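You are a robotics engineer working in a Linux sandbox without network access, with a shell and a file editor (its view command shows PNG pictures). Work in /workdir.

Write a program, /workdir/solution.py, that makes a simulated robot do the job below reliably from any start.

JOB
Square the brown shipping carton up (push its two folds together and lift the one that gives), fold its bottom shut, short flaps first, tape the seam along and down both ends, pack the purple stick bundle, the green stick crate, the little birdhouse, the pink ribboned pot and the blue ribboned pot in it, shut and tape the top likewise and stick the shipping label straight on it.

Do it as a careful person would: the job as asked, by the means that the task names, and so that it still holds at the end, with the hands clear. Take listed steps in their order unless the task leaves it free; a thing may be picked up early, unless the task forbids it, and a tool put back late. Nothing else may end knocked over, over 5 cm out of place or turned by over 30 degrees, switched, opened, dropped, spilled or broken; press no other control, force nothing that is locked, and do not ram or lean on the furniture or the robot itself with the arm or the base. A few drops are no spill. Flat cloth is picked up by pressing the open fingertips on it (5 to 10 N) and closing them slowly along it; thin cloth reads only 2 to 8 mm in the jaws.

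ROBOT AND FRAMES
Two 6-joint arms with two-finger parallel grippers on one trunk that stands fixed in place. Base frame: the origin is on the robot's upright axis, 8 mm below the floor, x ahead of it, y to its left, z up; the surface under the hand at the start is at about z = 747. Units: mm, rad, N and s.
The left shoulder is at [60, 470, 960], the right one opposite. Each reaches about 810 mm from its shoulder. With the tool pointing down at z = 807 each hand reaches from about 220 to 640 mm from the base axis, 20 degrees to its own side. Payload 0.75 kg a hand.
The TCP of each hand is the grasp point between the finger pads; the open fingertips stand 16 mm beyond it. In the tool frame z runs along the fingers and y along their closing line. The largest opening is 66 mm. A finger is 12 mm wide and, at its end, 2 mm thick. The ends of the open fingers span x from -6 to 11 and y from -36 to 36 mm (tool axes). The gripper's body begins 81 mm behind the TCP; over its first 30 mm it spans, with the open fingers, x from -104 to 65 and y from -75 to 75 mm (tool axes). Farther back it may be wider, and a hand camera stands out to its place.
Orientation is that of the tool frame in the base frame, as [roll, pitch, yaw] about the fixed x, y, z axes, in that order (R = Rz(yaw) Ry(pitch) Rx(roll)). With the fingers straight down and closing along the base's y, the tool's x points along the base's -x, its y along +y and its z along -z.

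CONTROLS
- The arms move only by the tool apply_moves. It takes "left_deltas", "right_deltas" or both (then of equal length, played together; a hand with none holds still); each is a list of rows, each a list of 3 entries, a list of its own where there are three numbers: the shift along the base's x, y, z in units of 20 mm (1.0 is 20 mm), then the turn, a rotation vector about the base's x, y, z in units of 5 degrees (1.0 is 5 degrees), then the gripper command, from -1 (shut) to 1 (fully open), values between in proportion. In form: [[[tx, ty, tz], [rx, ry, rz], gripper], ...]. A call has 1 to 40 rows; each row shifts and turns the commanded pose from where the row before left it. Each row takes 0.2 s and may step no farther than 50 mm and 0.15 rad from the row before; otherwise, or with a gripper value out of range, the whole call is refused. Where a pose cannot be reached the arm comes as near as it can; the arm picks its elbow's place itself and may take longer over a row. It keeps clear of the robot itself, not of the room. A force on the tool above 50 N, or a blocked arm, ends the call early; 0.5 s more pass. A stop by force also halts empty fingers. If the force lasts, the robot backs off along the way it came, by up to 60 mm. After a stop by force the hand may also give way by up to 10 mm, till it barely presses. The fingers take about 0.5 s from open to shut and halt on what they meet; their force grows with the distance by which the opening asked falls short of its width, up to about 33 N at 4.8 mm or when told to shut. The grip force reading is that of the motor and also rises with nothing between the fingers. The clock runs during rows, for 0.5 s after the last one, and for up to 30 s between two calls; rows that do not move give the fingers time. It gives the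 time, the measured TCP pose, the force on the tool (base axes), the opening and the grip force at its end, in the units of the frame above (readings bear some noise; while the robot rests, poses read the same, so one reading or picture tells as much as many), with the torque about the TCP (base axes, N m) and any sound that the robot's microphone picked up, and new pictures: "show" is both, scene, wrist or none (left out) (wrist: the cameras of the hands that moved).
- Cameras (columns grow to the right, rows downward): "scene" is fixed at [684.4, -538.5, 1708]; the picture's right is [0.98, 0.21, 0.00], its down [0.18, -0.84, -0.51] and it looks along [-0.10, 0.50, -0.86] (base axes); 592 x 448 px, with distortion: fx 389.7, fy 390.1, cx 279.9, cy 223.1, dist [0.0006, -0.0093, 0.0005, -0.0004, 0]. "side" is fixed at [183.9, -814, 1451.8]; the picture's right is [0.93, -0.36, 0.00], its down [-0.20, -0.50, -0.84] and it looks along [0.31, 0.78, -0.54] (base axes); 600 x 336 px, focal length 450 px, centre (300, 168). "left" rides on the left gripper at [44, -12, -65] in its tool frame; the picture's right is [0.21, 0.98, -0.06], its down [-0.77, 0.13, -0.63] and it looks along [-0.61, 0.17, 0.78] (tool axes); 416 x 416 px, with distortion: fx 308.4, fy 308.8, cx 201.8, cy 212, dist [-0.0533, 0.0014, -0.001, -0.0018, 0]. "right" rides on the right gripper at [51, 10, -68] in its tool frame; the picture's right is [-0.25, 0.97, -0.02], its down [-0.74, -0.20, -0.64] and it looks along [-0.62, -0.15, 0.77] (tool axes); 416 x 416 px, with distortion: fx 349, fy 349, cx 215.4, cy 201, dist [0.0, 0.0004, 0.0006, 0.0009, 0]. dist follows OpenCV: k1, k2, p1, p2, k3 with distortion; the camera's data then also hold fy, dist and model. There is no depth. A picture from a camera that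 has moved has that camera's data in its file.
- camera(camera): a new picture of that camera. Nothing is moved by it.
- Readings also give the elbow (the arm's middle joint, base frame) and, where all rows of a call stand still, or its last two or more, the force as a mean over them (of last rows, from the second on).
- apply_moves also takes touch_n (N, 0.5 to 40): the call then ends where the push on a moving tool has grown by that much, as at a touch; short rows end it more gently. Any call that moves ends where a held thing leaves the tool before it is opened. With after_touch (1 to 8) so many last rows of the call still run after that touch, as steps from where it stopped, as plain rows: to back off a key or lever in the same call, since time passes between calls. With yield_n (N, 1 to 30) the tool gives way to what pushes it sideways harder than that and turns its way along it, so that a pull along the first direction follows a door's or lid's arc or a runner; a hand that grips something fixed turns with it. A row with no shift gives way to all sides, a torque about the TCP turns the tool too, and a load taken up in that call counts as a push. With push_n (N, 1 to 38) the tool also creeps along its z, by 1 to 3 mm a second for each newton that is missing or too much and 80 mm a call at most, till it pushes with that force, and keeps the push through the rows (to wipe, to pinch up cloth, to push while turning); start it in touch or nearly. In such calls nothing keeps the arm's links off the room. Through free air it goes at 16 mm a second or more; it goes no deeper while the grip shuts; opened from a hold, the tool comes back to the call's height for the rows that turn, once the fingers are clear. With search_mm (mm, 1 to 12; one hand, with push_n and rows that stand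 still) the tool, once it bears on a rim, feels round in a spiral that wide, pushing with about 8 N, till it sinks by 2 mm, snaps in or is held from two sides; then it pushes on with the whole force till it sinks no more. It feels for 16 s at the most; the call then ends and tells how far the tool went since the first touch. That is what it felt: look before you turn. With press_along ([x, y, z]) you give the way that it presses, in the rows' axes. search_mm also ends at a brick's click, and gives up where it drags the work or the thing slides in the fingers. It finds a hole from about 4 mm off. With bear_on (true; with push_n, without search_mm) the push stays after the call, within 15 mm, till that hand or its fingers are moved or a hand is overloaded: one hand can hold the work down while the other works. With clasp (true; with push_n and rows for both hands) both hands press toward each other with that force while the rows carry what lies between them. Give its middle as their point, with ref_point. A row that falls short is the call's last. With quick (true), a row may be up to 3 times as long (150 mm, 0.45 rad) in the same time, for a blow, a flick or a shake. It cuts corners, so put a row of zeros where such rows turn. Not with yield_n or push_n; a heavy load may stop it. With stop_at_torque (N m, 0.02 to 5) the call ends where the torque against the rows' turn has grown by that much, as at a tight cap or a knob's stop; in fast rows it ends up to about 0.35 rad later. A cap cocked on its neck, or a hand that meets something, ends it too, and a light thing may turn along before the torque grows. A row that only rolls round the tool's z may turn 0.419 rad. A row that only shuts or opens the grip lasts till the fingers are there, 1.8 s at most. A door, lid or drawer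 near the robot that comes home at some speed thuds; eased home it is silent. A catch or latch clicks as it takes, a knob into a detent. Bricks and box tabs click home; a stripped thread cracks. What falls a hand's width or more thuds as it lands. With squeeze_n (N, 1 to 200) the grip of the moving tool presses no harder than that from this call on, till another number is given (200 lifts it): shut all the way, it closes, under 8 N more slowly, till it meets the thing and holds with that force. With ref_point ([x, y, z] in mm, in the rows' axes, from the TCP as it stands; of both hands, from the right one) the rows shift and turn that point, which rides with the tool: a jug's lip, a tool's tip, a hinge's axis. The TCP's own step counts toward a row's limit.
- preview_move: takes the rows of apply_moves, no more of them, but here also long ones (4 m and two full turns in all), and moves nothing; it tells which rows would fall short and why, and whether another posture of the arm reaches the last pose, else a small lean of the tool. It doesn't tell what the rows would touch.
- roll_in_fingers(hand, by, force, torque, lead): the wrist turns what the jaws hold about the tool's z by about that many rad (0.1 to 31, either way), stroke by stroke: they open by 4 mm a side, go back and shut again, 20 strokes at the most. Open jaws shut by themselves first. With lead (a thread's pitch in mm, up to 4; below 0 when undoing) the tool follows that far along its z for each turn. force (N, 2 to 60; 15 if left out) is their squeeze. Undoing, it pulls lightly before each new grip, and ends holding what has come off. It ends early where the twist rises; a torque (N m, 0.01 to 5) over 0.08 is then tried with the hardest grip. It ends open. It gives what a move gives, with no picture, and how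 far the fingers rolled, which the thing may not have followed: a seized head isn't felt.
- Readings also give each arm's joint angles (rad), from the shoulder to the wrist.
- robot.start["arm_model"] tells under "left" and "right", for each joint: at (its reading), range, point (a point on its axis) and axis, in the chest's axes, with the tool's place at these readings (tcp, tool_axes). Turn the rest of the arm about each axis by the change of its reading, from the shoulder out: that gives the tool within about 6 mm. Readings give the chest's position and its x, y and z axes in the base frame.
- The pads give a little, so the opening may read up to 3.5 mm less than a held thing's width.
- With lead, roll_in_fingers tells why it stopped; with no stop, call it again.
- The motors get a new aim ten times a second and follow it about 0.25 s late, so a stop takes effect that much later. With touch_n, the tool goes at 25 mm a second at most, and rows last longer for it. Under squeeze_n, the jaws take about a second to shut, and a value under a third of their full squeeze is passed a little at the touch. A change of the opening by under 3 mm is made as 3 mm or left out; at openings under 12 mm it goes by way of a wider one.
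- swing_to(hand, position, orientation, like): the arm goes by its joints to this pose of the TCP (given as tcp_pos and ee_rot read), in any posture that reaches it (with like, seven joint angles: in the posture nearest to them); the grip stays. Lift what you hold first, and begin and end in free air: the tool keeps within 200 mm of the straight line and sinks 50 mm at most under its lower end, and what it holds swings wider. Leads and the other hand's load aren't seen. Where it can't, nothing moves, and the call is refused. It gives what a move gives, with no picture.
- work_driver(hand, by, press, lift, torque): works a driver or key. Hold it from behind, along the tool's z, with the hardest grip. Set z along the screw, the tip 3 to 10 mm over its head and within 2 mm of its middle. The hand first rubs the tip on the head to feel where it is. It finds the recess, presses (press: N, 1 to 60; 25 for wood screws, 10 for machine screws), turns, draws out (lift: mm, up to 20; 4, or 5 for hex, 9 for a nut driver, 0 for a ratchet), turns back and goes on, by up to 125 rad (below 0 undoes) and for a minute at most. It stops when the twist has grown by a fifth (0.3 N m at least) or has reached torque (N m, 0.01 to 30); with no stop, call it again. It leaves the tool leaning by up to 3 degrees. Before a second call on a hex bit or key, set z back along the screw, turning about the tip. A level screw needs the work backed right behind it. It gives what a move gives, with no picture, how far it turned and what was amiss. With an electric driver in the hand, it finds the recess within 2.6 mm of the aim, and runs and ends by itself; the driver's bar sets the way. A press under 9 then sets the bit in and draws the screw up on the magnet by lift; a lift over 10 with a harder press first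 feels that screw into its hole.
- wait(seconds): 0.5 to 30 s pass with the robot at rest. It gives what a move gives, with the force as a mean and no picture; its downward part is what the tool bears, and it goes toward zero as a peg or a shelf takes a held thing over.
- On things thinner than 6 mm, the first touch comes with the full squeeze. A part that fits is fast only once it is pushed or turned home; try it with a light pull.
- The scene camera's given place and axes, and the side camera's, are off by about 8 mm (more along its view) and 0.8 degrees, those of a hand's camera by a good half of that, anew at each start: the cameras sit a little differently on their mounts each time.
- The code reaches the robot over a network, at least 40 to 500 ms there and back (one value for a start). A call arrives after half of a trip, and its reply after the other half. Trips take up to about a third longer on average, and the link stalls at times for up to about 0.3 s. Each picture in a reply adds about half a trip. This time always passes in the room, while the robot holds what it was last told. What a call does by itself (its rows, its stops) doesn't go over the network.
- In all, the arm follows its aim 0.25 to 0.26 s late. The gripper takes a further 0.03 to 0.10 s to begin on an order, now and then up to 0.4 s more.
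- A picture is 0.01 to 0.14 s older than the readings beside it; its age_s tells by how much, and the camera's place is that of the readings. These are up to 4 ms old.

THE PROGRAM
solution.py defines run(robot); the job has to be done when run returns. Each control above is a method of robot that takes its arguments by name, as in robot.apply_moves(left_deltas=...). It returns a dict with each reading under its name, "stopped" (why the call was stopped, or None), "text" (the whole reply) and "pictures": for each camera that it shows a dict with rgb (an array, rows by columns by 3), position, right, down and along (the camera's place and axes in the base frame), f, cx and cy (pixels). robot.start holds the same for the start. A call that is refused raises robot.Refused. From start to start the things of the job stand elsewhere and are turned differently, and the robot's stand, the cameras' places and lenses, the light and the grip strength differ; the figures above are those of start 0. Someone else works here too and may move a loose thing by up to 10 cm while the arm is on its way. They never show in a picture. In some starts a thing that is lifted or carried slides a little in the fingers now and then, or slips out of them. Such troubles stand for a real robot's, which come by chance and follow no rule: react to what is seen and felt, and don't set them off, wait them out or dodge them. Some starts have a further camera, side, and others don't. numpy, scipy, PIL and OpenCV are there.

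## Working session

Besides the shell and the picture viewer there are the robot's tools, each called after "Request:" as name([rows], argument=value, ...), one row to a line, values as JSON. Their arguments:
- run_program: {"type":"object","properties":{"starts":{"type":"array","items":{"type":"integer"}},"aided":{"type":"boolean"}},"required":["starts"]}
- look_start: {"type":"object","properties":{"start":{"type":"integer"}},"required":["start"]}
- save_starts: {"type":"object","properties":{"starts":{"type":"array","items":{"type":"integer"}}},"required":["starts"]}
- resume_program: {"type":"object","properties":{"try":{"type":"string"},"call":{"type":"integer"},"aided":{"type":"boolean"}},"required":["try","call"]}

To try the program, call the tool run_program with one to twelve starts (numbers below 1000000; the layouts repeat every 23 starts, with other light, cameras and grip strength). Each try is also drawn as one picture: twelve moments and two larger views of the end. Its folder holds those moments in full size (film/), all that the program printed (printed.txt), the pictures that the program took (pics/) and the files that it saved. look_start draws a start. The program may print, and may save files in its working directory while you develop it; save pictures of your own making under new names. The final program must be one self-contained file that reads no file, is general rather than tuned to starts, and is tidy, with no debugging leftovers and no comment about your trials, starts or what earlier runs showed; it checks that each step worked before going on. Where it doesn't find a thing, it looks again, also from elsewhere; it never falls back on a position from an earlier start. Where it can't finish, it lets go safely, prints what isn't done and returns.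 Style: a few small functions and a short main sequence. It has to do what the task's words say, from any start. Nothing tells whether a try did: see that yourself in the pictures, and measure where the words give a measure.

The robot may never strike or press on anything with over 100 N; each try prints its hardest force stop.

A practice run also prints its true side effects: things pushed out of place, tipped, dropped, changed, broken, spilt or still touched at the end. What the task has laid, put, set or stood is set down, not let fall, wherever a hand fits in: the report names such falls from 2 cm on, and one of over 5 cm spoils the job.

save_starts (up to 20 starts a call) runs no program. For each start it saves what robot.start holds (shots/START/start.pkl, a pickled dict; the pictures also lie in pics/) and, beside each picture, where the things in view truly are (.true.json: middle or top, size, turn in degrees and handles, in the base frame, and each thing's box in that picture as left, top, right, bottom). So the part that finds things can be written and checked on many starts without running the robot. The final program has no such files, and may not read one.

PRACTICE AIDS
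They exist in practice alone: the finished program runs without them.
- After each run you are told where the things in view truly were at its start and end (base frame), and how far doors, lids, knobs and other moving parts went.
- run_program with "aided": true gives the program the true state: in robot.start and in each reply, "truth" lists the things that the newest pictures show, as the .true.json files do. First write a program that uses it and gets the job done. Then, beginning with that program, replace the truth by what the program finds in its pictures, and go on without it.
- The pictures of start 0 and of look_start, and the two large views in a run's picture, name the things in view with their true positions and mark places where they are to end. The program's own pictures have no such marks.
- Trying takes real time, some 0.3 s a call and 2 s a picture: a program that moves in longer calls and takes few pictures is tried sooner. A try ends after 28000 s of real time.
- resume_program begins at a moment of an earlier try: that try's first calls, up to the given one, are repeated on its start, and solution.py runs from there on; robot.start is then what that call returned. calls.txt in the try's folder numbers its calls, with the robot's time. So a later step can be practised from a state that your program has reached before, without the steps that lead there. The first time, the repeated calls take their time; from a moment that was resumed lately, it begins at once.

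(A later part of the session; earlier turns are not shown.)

View /workdir/tmp/m.png

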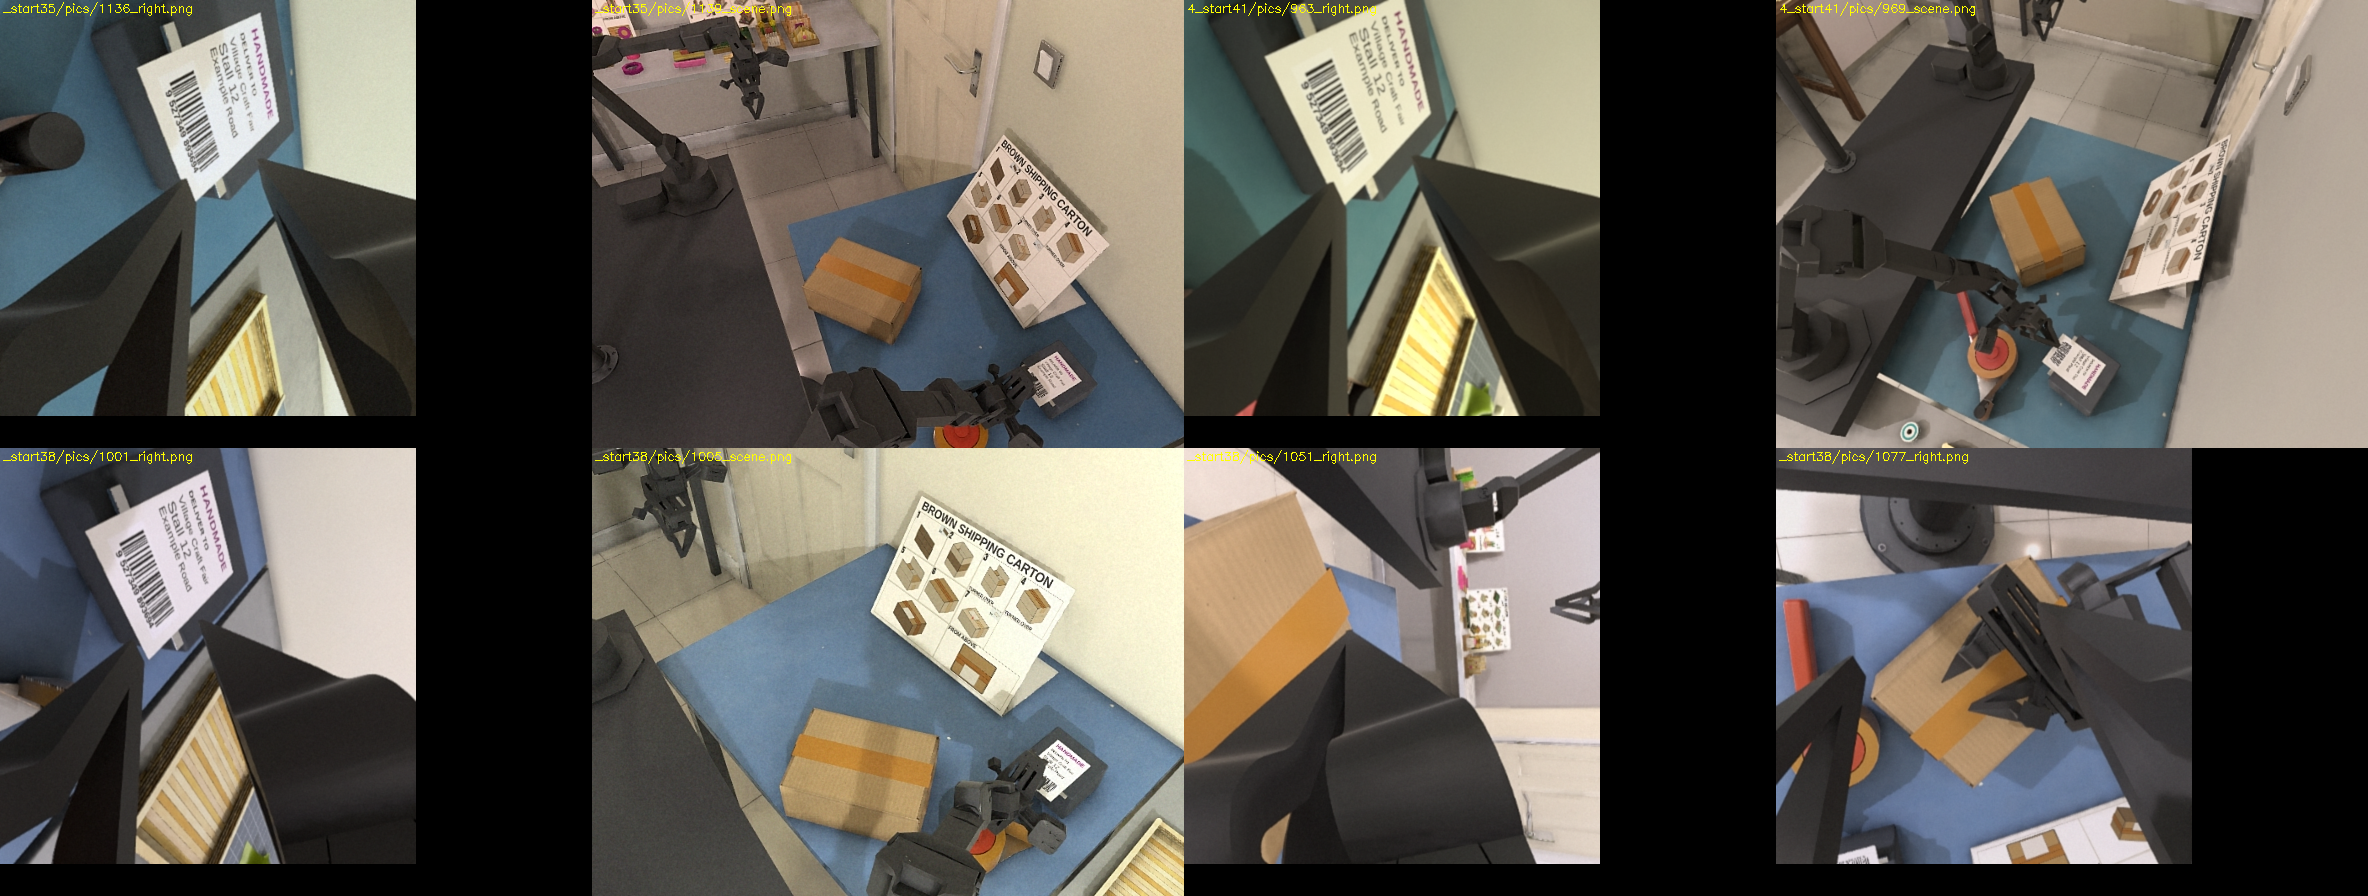

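```bash
cd /workdir && ls && wc -l src/*.py dev.py && cat src/a_arm.py src/b_shapes.py
```

```text
__pycache__
an1.py
an10.py
an11.py
an12.py
an13.py
an14.py
an15.py
an16.py
an17.py
an18.py
an19.py
an2.py
an20.py
an21.py
an22.py
an23.py
an24.py
an25.py
an26.py
an27.py
an28.py
an29.py
an3.py
an30.py
an31.py
an32.py
an33.py
an4.py
an5.py
an6.py
an7.py
an8.py
an9.py
both.sh
brief.py
build.py
cam.py
d.sh
dev.py
ed.py
ex1.py
final.py
hands.sh
jf.py
jq.py
last.sh
lib0.py
log.txt
mk.py
mont.py
pics
res.py
runs
shots
show.sh
solution.py
src
src_old6
src_old7
start0
tmp
whole.py
zoom.py
  293 src/a_arm.py
  114 src/b_shapes.py
  172 src/c_rig.py
  149 src/d_camera.py
  275 src/e_sight.py
  129 src/f_carry.py
  168 src/g_square.py
  143 src/h_fold.py
  100 src/i_tape.py
   89 src/j_pack.py
   47 src/k_label.py
  123 src/l_clear.py
   73 src/m_main.py
  146 dev.py
 2021 total
import re
from collections import namedtuple
from contextlib import suppress
from functools import lru_cache, partial
from itertools import combinations, product

import cv2
import numpy as np
from scipy import ndimage
from scipy.optimize import least_squares, minimize
from scipy.spatial import cKDTree
from scipy.spatial.transform import Rotation

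X, Y, Z = np.eye(3)


class Trouble(Exception):
    """A step could not be done."""


def expect(condition, complaint):
    if not condition:
        raise Trouble(complaint)


# ---------------------------------------------------------------- geometry

def vec(*values):
    return np.array(values, float)


def unit(v):
    return np.asarray(v, float) / np.linalg.norm(v)


def spin(rotvec):
    return cv2.Rodrigues(np.asarray(rotvec, float))[0]


def turn(axis, degrees):
    return spin(unit(axis) * np.radians(degrees))


def rotvec(matrix):
    return cv2.Rodrigues(matrix)[0][:, 0]


def axes(z, x=None, y=None):
    """The rotation with this z axis whose x (or y) axis is nearest to the given one."""
    z = unit(z)
    x = unit(np.cross(y, z) if x is None else x - z * (x @ z))
    return np.stack([x, np.cross(z, x), z], 1)


class Pose:
    """A rigid frame; `pose @ other` chains frames and `pose(points)` maps points."""

    def __init__(self, p=(0, 0, 0), R=np.eye(3)):
        self.p, self.R = np.array(p, float), np.array(R, float)

    def __matmul__(self, other):
        return Pose(self(other.p), self.R @ other.R)

    def __call__(self, points):
        return np.asarray(points, float) @ self.R.T + self.p

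    def __add__(self, shift):
        return Pose(self.p + shift, self.R)

    @property
    def inv(self):
        return Pose(-self.p @ self.R, self.R.T)

    @property
    def yaw(self):
        return np.degrees(np.arctan2(self.R[1, 0], self.R[0, 0]))

    def toward(self, other, part):
        return Pose(self.p + (other.p - self.p) * part, spin(rotvec(other.R @ self.R.T) * part) @ self.R)


def placed(point, at, R):
    """The frame with rotation R whose own `point` lies `at` the given place."""
    return Pose(at - R @ point, R)


def apart(a, b):
    """How far two poses differ, in mm at a hand's width from their origins."""
    return np.linalg.norm(a.p - b.p) + 50 * np.linalg.norm(a.R - b.R)


# ---------------------------------------------------------------- arms

UPPER_ARM, FOREARM, HAND, ELBOW_CRANK, REACH = 305.9, 300.0, 199.7, 0.1974, 598
JOINT_MIN = vec(-3.054, -1.815, 0.21, -3.054, -1.832, -3.054)
JOINT_MAX = vec(3.054, 1.221, 3.106, 3.054, 2.199, 3.054)
JOINT_FRICTION = np.radians([0.24, 0.7, 0.55, 0.28, 0.33, 0.3])
JOINT_SAG = np.radians([0, 0.22, 0.1, 0.9, 0.4, 0])
JOINT_STIFFNESS = vec(150, 270, 270, 95, 95, 20)
OPEN, ROW_SECONDS = 66.0, 0.2
TIP, NO_LOAD = vec(0, 0, 16), (0.0, (0, 0, 0))


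def forward(q):
    """The tool's pose and the elbow's place, from the shoulder."""
    waist = spin(Z * q[0])
    elbow = waist @ spin(Y * (q[1] + ELBOW_CRANK))[:, 2] * UPPER_ARM
    forearm = waist @ spin(Y * (q[1] + q[2]))
    R = forearm @ spin(Z * q[3]) @ spin(Y * q[4]) @ spin(Z * q[5])
    return Pose(elbow + forearm[:, 2] * FOREARM + R[:, 2] * HAND, R), elbow


def inverse(pose):
    """The joint angles for a tool pose from the shoulder, with the wrist bent either way."""
    wrist = pose.p - pose.R[:, 2] * HAND
    bend = np.arccos(np.clip((wrist @ wrist - UPPER_ARM ** 2 - FOREARM ** 2) / (2 * UPPER_ARM * FOREARM), -1, 1))
    lift = np.arctan2(np.hypot(*wrist[:2]), wrist[2])
    lift -= np.arctan2(FOREARM * np.sin(bend), UPPER_ARM + FOREARM * np.cos(bend))
    waist = np.arctan2(wrist[1], wrist[0])
    M = (spin(Z * waist) @ spin(Y * (lift + bend))).T @ pose.R
    return [vec(waist, lift - ELBOW_CRANK, bend + ELBOW_CRANK, np.arctan2(s * M[1, 2], s * M[0, 2]),
                s * np.arccos(np.clip(M[2, 2], -1, 1)), np.arctan2(s * M[2, 1], -s * M[2, 0])) for s in (1, -1)]


def joint_margin(q):
    return min((q - JOINT_MIN).min(), (JOINT_MAX - q).min())


def slack(q):
    """How far the joints are from their limits, the arm from being stretched out and the hand from the forearm."""
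    bracket = np.arccos(-0.88 * np.sin(q[4]) * np.cos(q[5]) - 0.46 * np.cos(q[4]))
    return min(joint_margin(q) - 0.04, q[2] - 0.52, bracket - 0.5)


def stride(a, b):
    """The step between two postures, in rows."""
    p, q = forward(a)[0], forward(b)[0]
    return max(np.abs(b - a).max() / 0.22, np.linalg.norm(q.p - p.p) / 44, np.linalg.norm(q.R - p.R) / 0.186)


def joint_torque(q, load, force, at):
    """N m on each joint from the arm's weight with a load (kg, place), and from a force at a point of the tool."""
    tool, elbow = forward(q)
    wrist = tool.p - tool.R[:, 2] * HAND
    across, along = spin(Z * q[0])[:, 1], unit(wrist - elbow)
    points = np.array([Z * 0, Z * 0, elbow, wrist, wrist, wrist])
    hinges = np.array([Z, across, across, along, spin(along * q[3]) @ across, tool.R[:, 2]])
    masses = [(0.8, elbow * 0.7, 2), (0.74, elbow + (wrist - elbow) * 0.63, 3), (0.67, tool((-10, 0, -110)), 6),
              (load[0], tool(load[1]), 6)]
    levers = sum(kg * (place - points) * (np.arange(6) < carriers)[:, None] for kg, place, carriers in masses)
    weight = 9.81e-3 * (levers[:, 0] * hinges[:, 1] - levers[:, 1] * hinges[:, 0])
    return weight, 1e-3 * (np.cross(hinges, tool(at) - points) @ force)


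class Step:
    """A goal for a hand: a pose or joint angles, an opening, and the force it is to press with there."""

    def __init__(self, to=None, grip=None, force=(0, 0, 0)):
        self.to, self.grip, self.force = to, grip, np.array(force, float)

    @classmethod
    def of(cls, goal):
        return goal if isinstance(goal, cls) else cls(grip=goal) if goal is None or np.isscalar(goal) else cls(goal)


def steps_of(way):
    """A way is a list of steps, poses, openings and pauses, or a list of legs that are such lists."""
    return [step for leg in way for step in steps_of(leg)] if isinstance(way, (list, tuple)) else [Step.of(way)]


class Arm:
    """One arm: its calibration, its aim, and the lead that its soft joints need."""

    def __init__(self, name, reply):
        self.name, self.side = name, 1 if name == "left" else -1
        self.signs = vec(-self.side, 1, 1, -self.side, 1, -self.side)
        self.mount = vec(60, 470 * self.side, 960)
        self.base, self.offsets = Pose(self.mount), np.zeros(6)
        self.unload()
        self.read(reply)
        self.grip, self.camera = self.width, Camera(self, reply["pictures"][name])
        self.restart()

    def unload(self):
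        self.held, self.hold, self.load, self.contact, self.cargo = None, None, NO_LOAD, TIP, TIP

    def read(self, reply):
        self.motors = np.array(reply[self.name + "_joint angles"])[[0, 1, 3, 4, 5, 6]] * self.signs
        self.told = Pose(reply[self.name + "_tcp_pos"],
                         Rotation.from_euler("xyz", reply[self.name + "_ee_rot"]).as_matrix())
        self.width = reply[self.name + "_grip_width"]

    def restart(self):
        """Takes the measured pose as the aim, as the robot does after a stop."""
        self.aim, self.sure = self.motors.copy(), False
        sag = 0.85 * JOINT_SAG * joint_torque(self.motors, NO_LOAD, Z * 0, TIP)[0]
        self.command = forward(self.motors - sag)[0] + self.mount
        self.drag, self.trim, self.force = np.zeros(6), np.zeros(6), np.zeros(3)

    @property
    def row(self):
        return self.aim, self.grip, self.force

    def pose_at(self, motors):
        return self.base @ forward(motors + self.offsets)[0]

    @property
    def pose(self):
        return self.pose_at(self.motors)

    @property
    def goal(self):
        return self.pose_at(self.aim)

    def postures(self, pose):
        return [q - self.offsets for q in inverse(self.base.inv @ pose)]

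    def solve(self, pose, near):
        q = self.postures(pose)[int(near[4] + self.offsets[4] < 0)]
        return q + 2 * np.pi * np.round((near - q) / (2 * np.pi))

    def trace(self, way):
        """The least slack along a way in the better posture, with the joint angles and openings that it passes."""
        steps, opening = [], self.grip
        for step in steps_of(way):
            opening = opening if step.grip is None else step.grip
            steps.append((steps[-1][0] if step.to is None else step.to, opening))
        options = []
        for first in self.postures(steps[0][0]):
            rows, least = [(first, steps[0][1])], min(slack(first), 2.5 * abs(first[4]) - 0.1)
            for (a, _), (b, opening) in zip(steps, steps[1:]):
                count = int(np.linalg.norm(a.R - b.R) / 0.3 + np.linalg.norm(a.p - b.p) / 25) + 1
                for part in np.arange(1, count + 1) / count if least > -0.5 else ():
                    q = self.solve(a.toward(b, part), rows[-1][0])
                    least = min(least, slack(q), 2.5 * q[4] * np.sign(first[4]) - 0.1, 0.5 - abs(q[3] - rows[-1][0][3]) / 4)
                    rows.append((q, opening))
            options.append((min(least, 0.3) - 0.01 * abs(first[3]), rows))
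        return max(options, key=lambda option: option[0])

    def body(self, q, opening):
        """Points on the forearm, the hand and what it holds."""
        tool, elbow = forward(q + self.offsets)
        forearm = Pose(elbow, spin(Z * q[0]) @ spin(Y * (q[1] + q[2])))
        held = self.width if opening == 0 == self.grip else 0
        points = [forearm(FOREARM_POINTS), tool(hand_points(round(max(opening, held)))), tool(self.cargo)]
        return self.base(np.vstack(points))

    def seconds(self, row, step, speed, rate):
        q, grip, force = row
        if step.to is None:
            return 0
        a, b = self.pose_at(q), step.to if isinstance(step.to, Pose) else self.pose_at(step.to)
        angle = np.linalg.norm(rotvec(b.R @ a.R.T) if isinstance(step.to, Pose) else step.to - q)
        return max(np.linalg.norm(b.p - a.p) / speed, np.degrees(angle) / rate, np.linalg.norm(step.force - force) / 20)

    def leg(self, row, step, count):
        """So many rows of (joint angles, opening, force) from this row to the step; poses in a straight line."""
        q, grip, force = row
        if step.to is None:
            return [(q, grip if step.grip is None else step.grip, force)] * count
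        start, rows = self.pose_at(q), []
        for part in np.arange(1, count + 1) / count:
            if isinstance(step.to, Pose):
                q = self.solve(start.toward(step.to, part), q)
                if joint_margin(q) < -0.03 or q[2] < JOINT_MIN[2] + 0.02:
                    raise Trouble(f"the {self.name} arm cannot reach {np.round(step.to.p)}")
            else:
                q = row[0] + (step.to - row[0]) * part
            opening = grip if step.grip is None else grip + (step.grip - grip) * part
            rows.append((q, opening, force + (step.force - force) * part))
        return rows

    def correct(self):
        """A joint that fell short gets more lead; one that went too far is led the other way."""
        miss = self.aim - self.motors
        way = np.sign(miss) * (np.abs(miss) > 0.0015)
        self.trim = np.clip(self.trim + miss * (way * self.drag > 0.7), -0.03, 0.03)
        self.drag = np.where(way, way, self.drag)

    def rows_to(self, q, grip, force):
        """The shift and turn of the command that bring the motors to q, against friction and gravity."""
        step = q - self.aim
        self.drag += (np.sign(step) - self.drag) * (1 - np.exp(-np.abs(step) / 0.005))
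        self.trim *= np.exp(-np.abs(step).max() / 0.5)
        torque, push = joint_torque(q, self.load, force, self.contact)
        friction = JOINT_FRICTION + np.radians(0.08) * abs(torque[1]) * vec(0, 1, 0, 0, 0, 0)
        lead = self.drag * friction - JOINT_SAG * torque + push / JOINT_STIFFNESS + self.trim
        command = forward(np.clip(q + lead, JOINT_MIN + 0.02, JOINT_MAX - 0.02))[0] + self.mount
        shift, twist = command.p - self.command.p, rotvec(command.R @ self.command.R.T)
        part = 1 / max(1, np.linalg.norm(shift) / 49, np.linalg.norm(twist) / 0.148)
        self.aim, self.command, self.grip, self.force = q, self.command.toward(command, part), grip, force
        return [(shift * part / 20).tolist(), (np.degrees(twist) * part / 5).tolist(),
                float(np.clip(2 * grip / OPEN - 1, -1, 1))]


# ---------------------------------------------------------------- shapes

DOWN = axes(-Z, -X)
CARD, HALF_WIDTH, HALF_LENGTH, RIM, FLAP_END = 3.5, 86.7, 121.7, 47.0, 136.0
LID = RIM + 1.5 * CARD
BACK, LEFT, FRONT, RIGHT = range(4)
SHUT = (90, 90, 90, 90)


class Block:
    """A box about the origin of a frame, its upright edges rounded by some radius."""

    def __init__(self, pose, size, radius=0):
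        self.pose, self.half, self.radius = pose, np.array(size, float) / 2, radius

    def distance(self, points):
        d = np.abs((points - self.pose.p) @ self.pose.R) - self.half
        flat = d[..., :2] + self.radius
        flat = np.linalg.norm(np.maximum(flat, 0), axis=-1) + np.minimum(flat.max(-1), 0) - self.radius
        return np.hypot(np.maximum(flat, 0), np.maximum(d[..., 2], 0)) + np.minimum(np.maximum(flat, d[..., 2]), 0)

    def outline(self, *levels):
        """Points round the block at levels from -1 (its foot) to 1 (its top)."""
        angles = np.radians(np.arange(0, 360, 30 if self.radius else 45))
        ways = np.stack([np.cos(angles), np.sin(angles), 0 * angles], 1)
        ring = np.sign(ways.round(3)) * (self.half - self.radius) + ways * self.radius
        return self.pose(np.vstack([ring + Z * self.half * level for level in levels]))

    def filling(self):
        return self.pose(grid(*(np.linspace(-half, half, int(half / 10) + 2) for half in self.half)))


class Cloud:
    """A body that is known by points on it."""

    def __init__(self, points):
        self.tree = cKDTree(points)

    def distance(self, points):
        return self.tree.query(points, distance_upper_bound=70)[0] - 20


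def clearance(points, blocks):
    """The least distance of each set of points from the blocks."""
    return np.min([block.distance(points).min(-1) for block in blocks], 0)


def grid(xs, ys, zs):
    return np.stack(np.meshgrid(xs, ys, zs, indexing="ij"), -1).reshape(-1, 3).astype(float)


FOREARM_POINTS = grid((-25, 25), (-30, 30), np.linspace(30, 300, 8))


def finger_points(opening, side):
    widths = [(z, np.interp(z, (-48, 16), (27, 6)), np.interp(z, (-48, 16), (26, 3))) for z in (16, 6, -6, -20, -34, -48, -65)]
    return np.vstack([grid((-half, 0, half), side * (opening / 2 + vec(0, thick)), (z,)) for z, half, thick in widths])


@lru_cache
def hand_points(opening):
    """Points on the fingers, their rail, both cameras and the wrist, in the tool frame."""
    parts = [grid((-18, 22), np.linspace(-76, 76, 7), (-81, -103)), grid((50, 65), (-18, 18), (-75, -95)),
             grid((-60, -85, -110), (-25, 0, 25), (-102, -143)), grid((-35, 0, 35), (-35, 0, 35), (-130, -165, -200))]
    return np.vstack(parts + [finger_points(opening, side) for side in (1, -1)])


class Carton:
    """The tube about its middle: x to the back wall, y to the left one, z to the upper flaps.

    Shear and flap angles are in degrees; a flap counts inward from the plane of its wall."""

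    def __init__(self, pose, shear=0, upper=(0, 0, 0, 0), lower=(0, 0, 0, 0)):
        self.pose, self.shear, self.upper, self.lower = pose, shear, np.array(upper, float), np.array(lower, float)

    def but(self, **changes):
        return Carton(**{**vars(self), **changes})

    def wall(self, side):
        """The middle of a wall, with x pointing out of the carton."""
        skew, R = turn(Z, -self.shear), turn(Z, 90 * side)
        if side in (BACK, FRONT):
            return self.pose @ Pose(skew @ R @ X * HALF_WIDTH, R)
        return self.pose @ Pose(R @ X * HALF_LENGTH, skew @ R)

    def flap(self, side, angle, end=1):
        """The middle of a flap's hinge, with z along the flap and x out of its outer face."""
        height = RIM + CARD * (side in (BACK, FRONT))
        return self.wall(side) @ Pose(Z * height * end, turn(X, 90 - 90 * end) @ turn(Y, -angle))

    def panels(self):
        """The corners of each wall and flap."""
        panels = []
        for side, half in enumerate((HALF_LENGTH, HALF_WIDTH) * 2):
            flap = grid((-1, 1), (3 - half, half - 3), (0, 84 + CARD * (side % 2)))
            panels += [self.wall(side)(grid((-1, 1), (-half, half), (-50, 50))),
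                       self.flap(side, self.upper[side])(flap), self.flap(side, self.lower[side], -1)(flap)]
        return panels

    def bulk(self):
        """The carton as one solid, and the flaps that stand out from it."""
        top, foot = (max(LID, RIM + 89 * np.cos(np.radians(angles)).max()) for angles in (self.upper, self.lower))
        skew = 2 * HALF_WIDTH * abs(np.sin(np.radians(self.shear)))
        size = (2 * HALF_WIDTH + CARD, 2 * HALF_LENGTH + CARD + skew, top + foot)
        return [Block(self.pose @ Pose(Z * (top - foot) / 2), size)] + [
            Block(self.flap(side, angle) @ Pose((-15, 0, 44)), (34, 240 - 70 * (side % 2), 88))
            for side, angle in enumerate(self.upper) if angle < 0]

    def lining(self):
        """The walls and upper flaps, thickened outward, for work inside the carton."""
        return [Block(frame @ Pose((40 - CARD / 2, 0, middle)), (80, 240 - 70 * (side % 2), height)) for side in range(4)
                for frame, middle, height in ((self.wall(side), 0, 100), (self.flap(side, self.upper[side]), 44, 88))]
```

```bash
cd /workdir && cat src/c_rig.py src/f_carry.py
```

```text
# ---------------------------------------------------------------- moving

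class Rig:
    """The robot with both arms, moved in true poses, and what it knows of the table."""

    def __init__(self, robot):
        self.robot, self.room, self.things, self.packed, self.heard = robot, {}, {}, {}, []
        self.table = self.flat_place = self.place = self.carton = self.bound_for = self.gun_home = None
        self.left, self.right = self.arms = Arm("left", robot.start), Arm("right", robot.start)

    def note(self, reply):
        self.heard += re.findall(r"heard:.*", reply["text"])
        for arm in self.arms:
            arm.read(reply)
            arm.sure &= f"{arm.name} hand out of reach" not in reply["text"]
        return reply

    def play(self, tracks):
        """Runs lists of (joint angles, opening, force), one entry a row; an arm without a list keeps its aim."""
        count, done = len(next(iter(tracks.values()))), 0
        tracks = {arm: tracks.get(arm, [arm.row] * count) for arm in self.arms}
        while done < count:
            rows = {arm.name + "_deltas": [arm.rows_to(*entry) for entry in track[done:done + 40]]
                    for arm, track in tracks.items()}
            stopped = self.note(self.robot.apply_moves(**rows))["stopped"]
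            if not stopped:
                done += 40
                continue
            for arm in self.arms:
                arm.restart()
            expect("left the tool" in stopped, stopped)
            for arm in self.arms:
                if arm.held and f"{arm.name} hand" in stopped:
                    self.lose(arm)
            done = min(done + int(re.search(r"\d+|$", stopped)[0] or 40) - 1, count - 1)

    def lose(self, arm):
        name = arm.held
        if name in self.things:
            now = arm.pose @ arm.hold.inv;log('lost at',ints(now.p-self.things[name].p))
            remember(self, name, level(*now.p[:2], self.things[name].p[2], now.yaw))
        arm.unload()
        raise Trouble(f"the {name} slipped from the fingers")

    def move(self, ways, speed=130, rate=32):
        """Leads each arm along its way, step by step in time with the other."""
        tracks = {arm: [arm.row] for arm in ways}
        for stage in zip(*map(steps_of, ways.values())):
            stage = dict(zip(ways, stage))
            seconds = max(arm.seconds(tracks[arm][-1], step, speed, rate) for arm, step in stage.items())
            for arm, step in stage.items():
                tracks[arm] += arm.leg(tracks[arm][-1], step, max(1, int(np.ceil(seconds / ROW_SECONDS - 0.01))))
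        self.play(self.smooth(tracks))

    @staticmethod
    def smooth(tracks):
        """Splits the rows that are too long."""
        out = {arm: [] for arm in tracks}
        for k in range(1, len(next(iter(tracks.values())))):
            parts = int(max(stride(t[k - 1][0], t[k][0]) for t in tracks.values())) + 1
            for arm, t in tracks.items():
                out[arm] += [(q, *t[k][1:]) for q in np.linspace(t[k - 1][0], t[k][0], parts + 1)[1:]]
        return out

    def go(self, arm, *way, **pace):
        self.move({arm: way}, **pace)

    def both(self, ways, **pace):
        self.move(dict(zip(self.arms, ways)), **pace)

    def settle(self, *arms, within=1.5):
        """In free air, trims the commands until the hands are at their aims."""
        for _ in range(4):
            off = [arm for arm in arms if np.linalg.norm(arm.pose.p - arm.goal.p) > within]
            if not off:
                return
            for arm in off:
                arm.correct()
            self.play({arm: [arm.row] for arm in off})
            arms = [arm for arm in arms if arm.sure]

    def swing(self, arm, aim, command):
        """Tells the robot an arm's posture and command outright, where rows only tell changes."""
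        with suppress(self.robot.Refused):
            self.note(self.robot.swing_to(hand=arm.name, position=command.p.tolist(),
                                          orientation=Rotation.from_matrix(command.R).as_euler("xyz").tolist(),
                                          like=np.insert(aim * arm.signs, 2, 0).tolist()))
            arm.aim, arm.command, arm.sure = aim, command, True
        if np.abs(arm.motors - aim).max() > 0.25:
            arm.restart()
            raise Trouble(f"the {arm.name} arm does not take the posture that it needs")

    def other(self, arm):
        return self.arms[arm is self.left]

    def blocks(self, arm, without=()):
        """What is in an arm's way."""
        other = self.other(arm)
        room = {**self.room, "other arm": [Cloud(other.body(other.aim, other.grip))]}
        return [block for name, blocks in room.items() if name not in without for block in blocks]

    @staticmethod
    def leeway(arm, way, blocks, needed=-15):
        """The least room along a way, in mm: to the blocks, and to the arm's limits at 100 mm a radian."""
        if np.linalg.norm(steps_of(way)[0].to(-Z * HAND) - arm.mount) > REACH + 15:
            return -np.inf
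        least, rows = arm.trace(way)
        if 100 * least < needed:
            return 100 * least - 100
        return min(100 * least, clearance(np.vstack([arm.body(*row) for row in rows]), blocks))

    def choose(self, arm, ways, without=(), enough=15, least=-8):
        """The first of the ways with enough leeway, else the one with the most."""
        blocks, best = self.blocks(arm, without), None
        for way in ways:
            leeway = self.leeway(arm, way, blocks, least)
            if leeway > least:
                least, best = leeway, way
            if leeway >= enough:
                break
        if best is None:
            raise Trouble(f"the {arm.name} arm has no room for its work")
        return best

    def route(self, arm, goal, opening):
        """Postures that lead the arm through free air to a goal."""
        blocks, chance = self.blocks(arm), np.random.default_rng(0)
        parts = np.linspace(0, 1, 8 + int(2 * stride(arm.aim, goal)))[:, None]
        bulges = np.hstack([np.interp(parts, (0, 0.1, 0.5, 0.9, 1), row) for row in np.eye(5)[1:4]])
        line = arm.aim + (goal - arm.aim) * np.interp(parts, (0, 0.1, 0.9, 1), (0, 0.04, 0.96, 1))
        best, detour, route = -np.inf, np.zeros((3, 6)), line
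        for trial in range(150):
            bends = -vec(0, 0.1, 0, 0, 0, 0) * trial + np.zeros((3, 1))
            if trial > 6:
                bends = 0.9 * detour + chance.normal(0, chance.uniform(0.03, 0.3), (3, 6)) * (1, 1, 1, 1, 0, 1)
            way = np.clip(line + bulges @ bends, np.minimum(JOINT_MIN + 0.1, line), np.maximum(JOINT_MAX - 0.1, line))
            points = np.array([arm.body(q, opening) for q in way])
            room = np.minimum(clearance(points, blocks), [100 * slack(q) + 30 for q in way])
            wanted = np.min([room[k] - 3 + 0.2 * np.abs(points - points[k]).max((1, 2)) for k in (0, -1)], 0)
            spare = (room - np.minimum(wanted, 30)).min()
            if spare > best:
                best, detour, route = spare, bends, way
            if best >= -trial / 10:
                return route
        if best < -22:
            raise Trouble(f"the {arm.name} arm finds no free way")
        return route

    def follow(self, arm, goal, opening):
        route = self.route(arm, goal, max(opening, arm.grip))
        self.play(self.smooth({arm: [arm.row] + [(q, opening, Z * 0) for q in route]}))

    def flip_wrist(self, arm, goal):
        """Bends the wrist the other way, high over the arm's own side; rows cannot lead it through straight."""
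        bent = max(arm.aim, goal, key=lambda q: q[4])
        before, after = (vec(0.3 * bent[0], -0.2, 1.95, np.copysign(1.5, bent[3]), np.copysign(0.17, q[4]), 0.9 * bent[5])
                         for q in (arm.aim, goal))
        self.follow(arm, before, arm.grip)
        self.swing(arm, after, forward(after)[0] + arm.mount)

    def travel(self, ways):
        """Takes the arms through free air to the first steps of their ways, in postures that suit the rest."""
        for arm, way in ways.items():
            goal, opening = arm.trace(way)[1][0]
            if goal[4] * arm.aim[4] < 0:
                self.flip_wrist(arm, goal)
            self.follow(arm, goal, opening)
            if not arm.sure or np.abs(arm.motors - goal).max() > 0.5 or apart(arm.pose, arm.goal) > 18:
                self.swing(arm, goal, arm.command)
        self.settle(*ways)


# ---------------------------------------------------------------- handling loose things

SHUTTING, ROLLS = [None, 0, 0, 0, 0], (1, -1)
TILTS, SKEWS = (0, 15, -15, 30, -30, 42, -42, 52, -52), (0, 7, -7, 15, -15, 30, -30)
# The height at which each good is held, and the turn after which it can be held alike.
GOODS = {"purple stick bundle": (21, 180), "green stick crate": (27, 180), "little birdhouse": (42, 90),
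         "pink ribboned pot": (48, 20), "blue ribboned pot": (48, 20)}
GUN_GRIP = placed(TIP, vec(-31, -17, -6), axes(-Z, X))


def pad(side, opening=OPEN):
    """The end of one finger's pad, in the tool frame."""
    return TIP + Y * side * opening / 2


def pressing(spot, opening, force, heading, slant, roll):
    """The way of a hand that bears on a spot with its fingertips and leaves; it leans toward a heading."""
    touch = placed(TIP - X * roll * min(slant / 6, 6), spot, turn(Z, heading) @ turn(Y, slant) @ axes(-Z, -X * roll))
    return [[Step(touch + Z * 35, opening), touch, Step(touch, None, -Z * force)], [touch, touch + Z * 35]]


def braced(rig, arm, way, speed, push=1):
    """Leads one arm along a way, pausing at each step, while the other stays and takes up the sideways push."""
    other = rig.other(arm)
    for step in steps_of(way):
        force = step.force * push
        rig.move({arm: Step(step.to, step.grip, force), other: Step(other.aim, None, other.force * Z - force * (X + Y))}, speed)


def approach(rig, name, plan):
    """Brings hands to the start of the ways planned for a thing's pose, anew if things have moved; returns the ways."""
    for _ in range(4):
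        before = dict(rig.things)
        ways = plan(before[name])
        rig.travel(ways)
        views = [snap(rig, arm) for arm in ways]
        if max(apart(see(rig, one, views), before[one]) for one in {name, *strays(rig, views)}) < 15:
            ways = {arm: carried_along(way, rig.things[name] @ before[name].inv) for arm, way in ways.items()}
            rig.travel(ways)
            return ways
    raise Trouble(f"the {name} does not stay in its place")


def carried_along(way, motion):
    if isinstance(way, (list, tuple)):
        return [carried_along(leg, motion) for leg in way]
    step = Step.of(way)
    return Step(step.to and motion @ step.to, step.grip, motion.R @ step.force)


def reaching(name, grip):
    """The way to a grip. The gun is best held close to its roll, so the fingers slant in toward that."""
    back = vec(18 * (name == "tape gun"), 0, 55)
    return [Step(grip @ Pose(-back) + Z * 25, min(THINGS[name].widths[1] + 20, OPEN)), Step(grip)]


def holding(name, tilt):
    return Pose(Z * (GOODS[name][0] - abs(tilt) / 7), turn(Y, tilt) @ DOWN)


def holds(name, tilt, skew=0):
    """The poses of a hand on a thing, in the thing's frame; it may be askew as far as the open jaws allow."""
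    if name not in GOODS:
        return [GUN_GRIP, GUN_GRIP @ Pose(R=turn(Z, 180))] * (tilt == skew == 0)
    step, width = GOODS[name][1], 2 * THINGS[name].blocks[0].half[1]
    fits = abs(skew) <= min(OPEN - width, step / 2)
    return [Pose(R=turn(Z, angle + skew)) @ holding(name, tilt) for angle in range(0, 360, step) if fits]


def access(rig, arm, name, pose, tilt, blocks):
    return max(rig.leeway(arm, reaching(name, pose @ hold), blocks) for hold in holds(name, tilt))


def pick_up(rig, arm, name, grips):
    """Grips a thing with the first of these poses in its own frame that the hand has room for."""
    def plan(pose):
        return {arm: rig.choose(arm, (reaching(name, pose @ hold) for hold in grips), [name])}

    grip = approach(rig, name, plan)[arm][-1].to
    rig.go(arm, grip, speed=60)
    rig.settle(arm)
    rig.go(arm, SHUTTING);log(rig.robot.n,'grip',name,arm.name,arm.width)
    least, most = THINGS[name].widths
    expect(least <= arm.width <= most, f"the fingers did not shut on the {name} as they should")
    arm.held, arm.hold = name, rig.things[name].inv @ grip
    arm.cargo = np.vstack([block.outline(-1, 1) for block in solids(name, arm.hold.inv)])
    arm.load = THINGS[name].kg, arm.hold.inv(X * 10)
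    del rig.room[name]


def lifting(rig, arm, pose):
    """The way up of a hand with its load. Held level, the gun would sag in the fingers, so it is tipped on its head first."""
    def tipped(pitch, roll):
        gun = pose @ placed(arm.hold.p, arm.hold.p, turn(X - 0.6 * Z, roll) @ turn(Y, pitch)) @ arm.hold
        return gun + Z * (grip(arm.cargo)[:, 2].min() - gun(arm.cargo)[:, 2].min())

    grip = pose @ arm.hold
    if arm.held not in GOODS:
        ways = ([*(tipped(*part * angles) for part in (0, 0.3, 0.65, 1)), tipped(*angles) + Z * 60]
                for angles in grid((40, 33, 27, 21, 15), (30, -30, 0), (0,))[:, :2])
        with suppress(Trouble):
            return rig.choose(arm, ways, ["table"], -4, -6)
    return [grip + Z * 15, grip + Z * 70]


def hoist(rig, arm):
    rig.go(arm, lifting(rig, arm, rig.things[arm.held]), speed=80)


def lower(rig, arm, grip, wider):
    """Sets down what a hand holds and opens the fingers by so much; returns where the thing then stands."""
    name, pose = arm.held, grip @ arm.hold.inv
    rig.go(arm, Step(grip + -Z, None, -2 * Z), speed=40)
    arm.unload()
    rig.go(arm, Step(grip, min(arm.width + wider, OPEN)), None, None)
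    return remember(rig, name, pose)


def set_down(rig, arm, pose):
    """Carries what a hand holds to a pose on the table and leaves it there."""
    name, grip = arm.held, pose @ arm.hold
    way = lifting(rig, arm, pose)[::-1]
    rig.travel({arm: way})
    rig.go(arm, way, speed=80)
    lower(rig, arm, grip, 25)
    rig.go(arm, reaching(name, grip)[0].to, speed=80)
    see(rig, name, [snap(rig, arm)])
```

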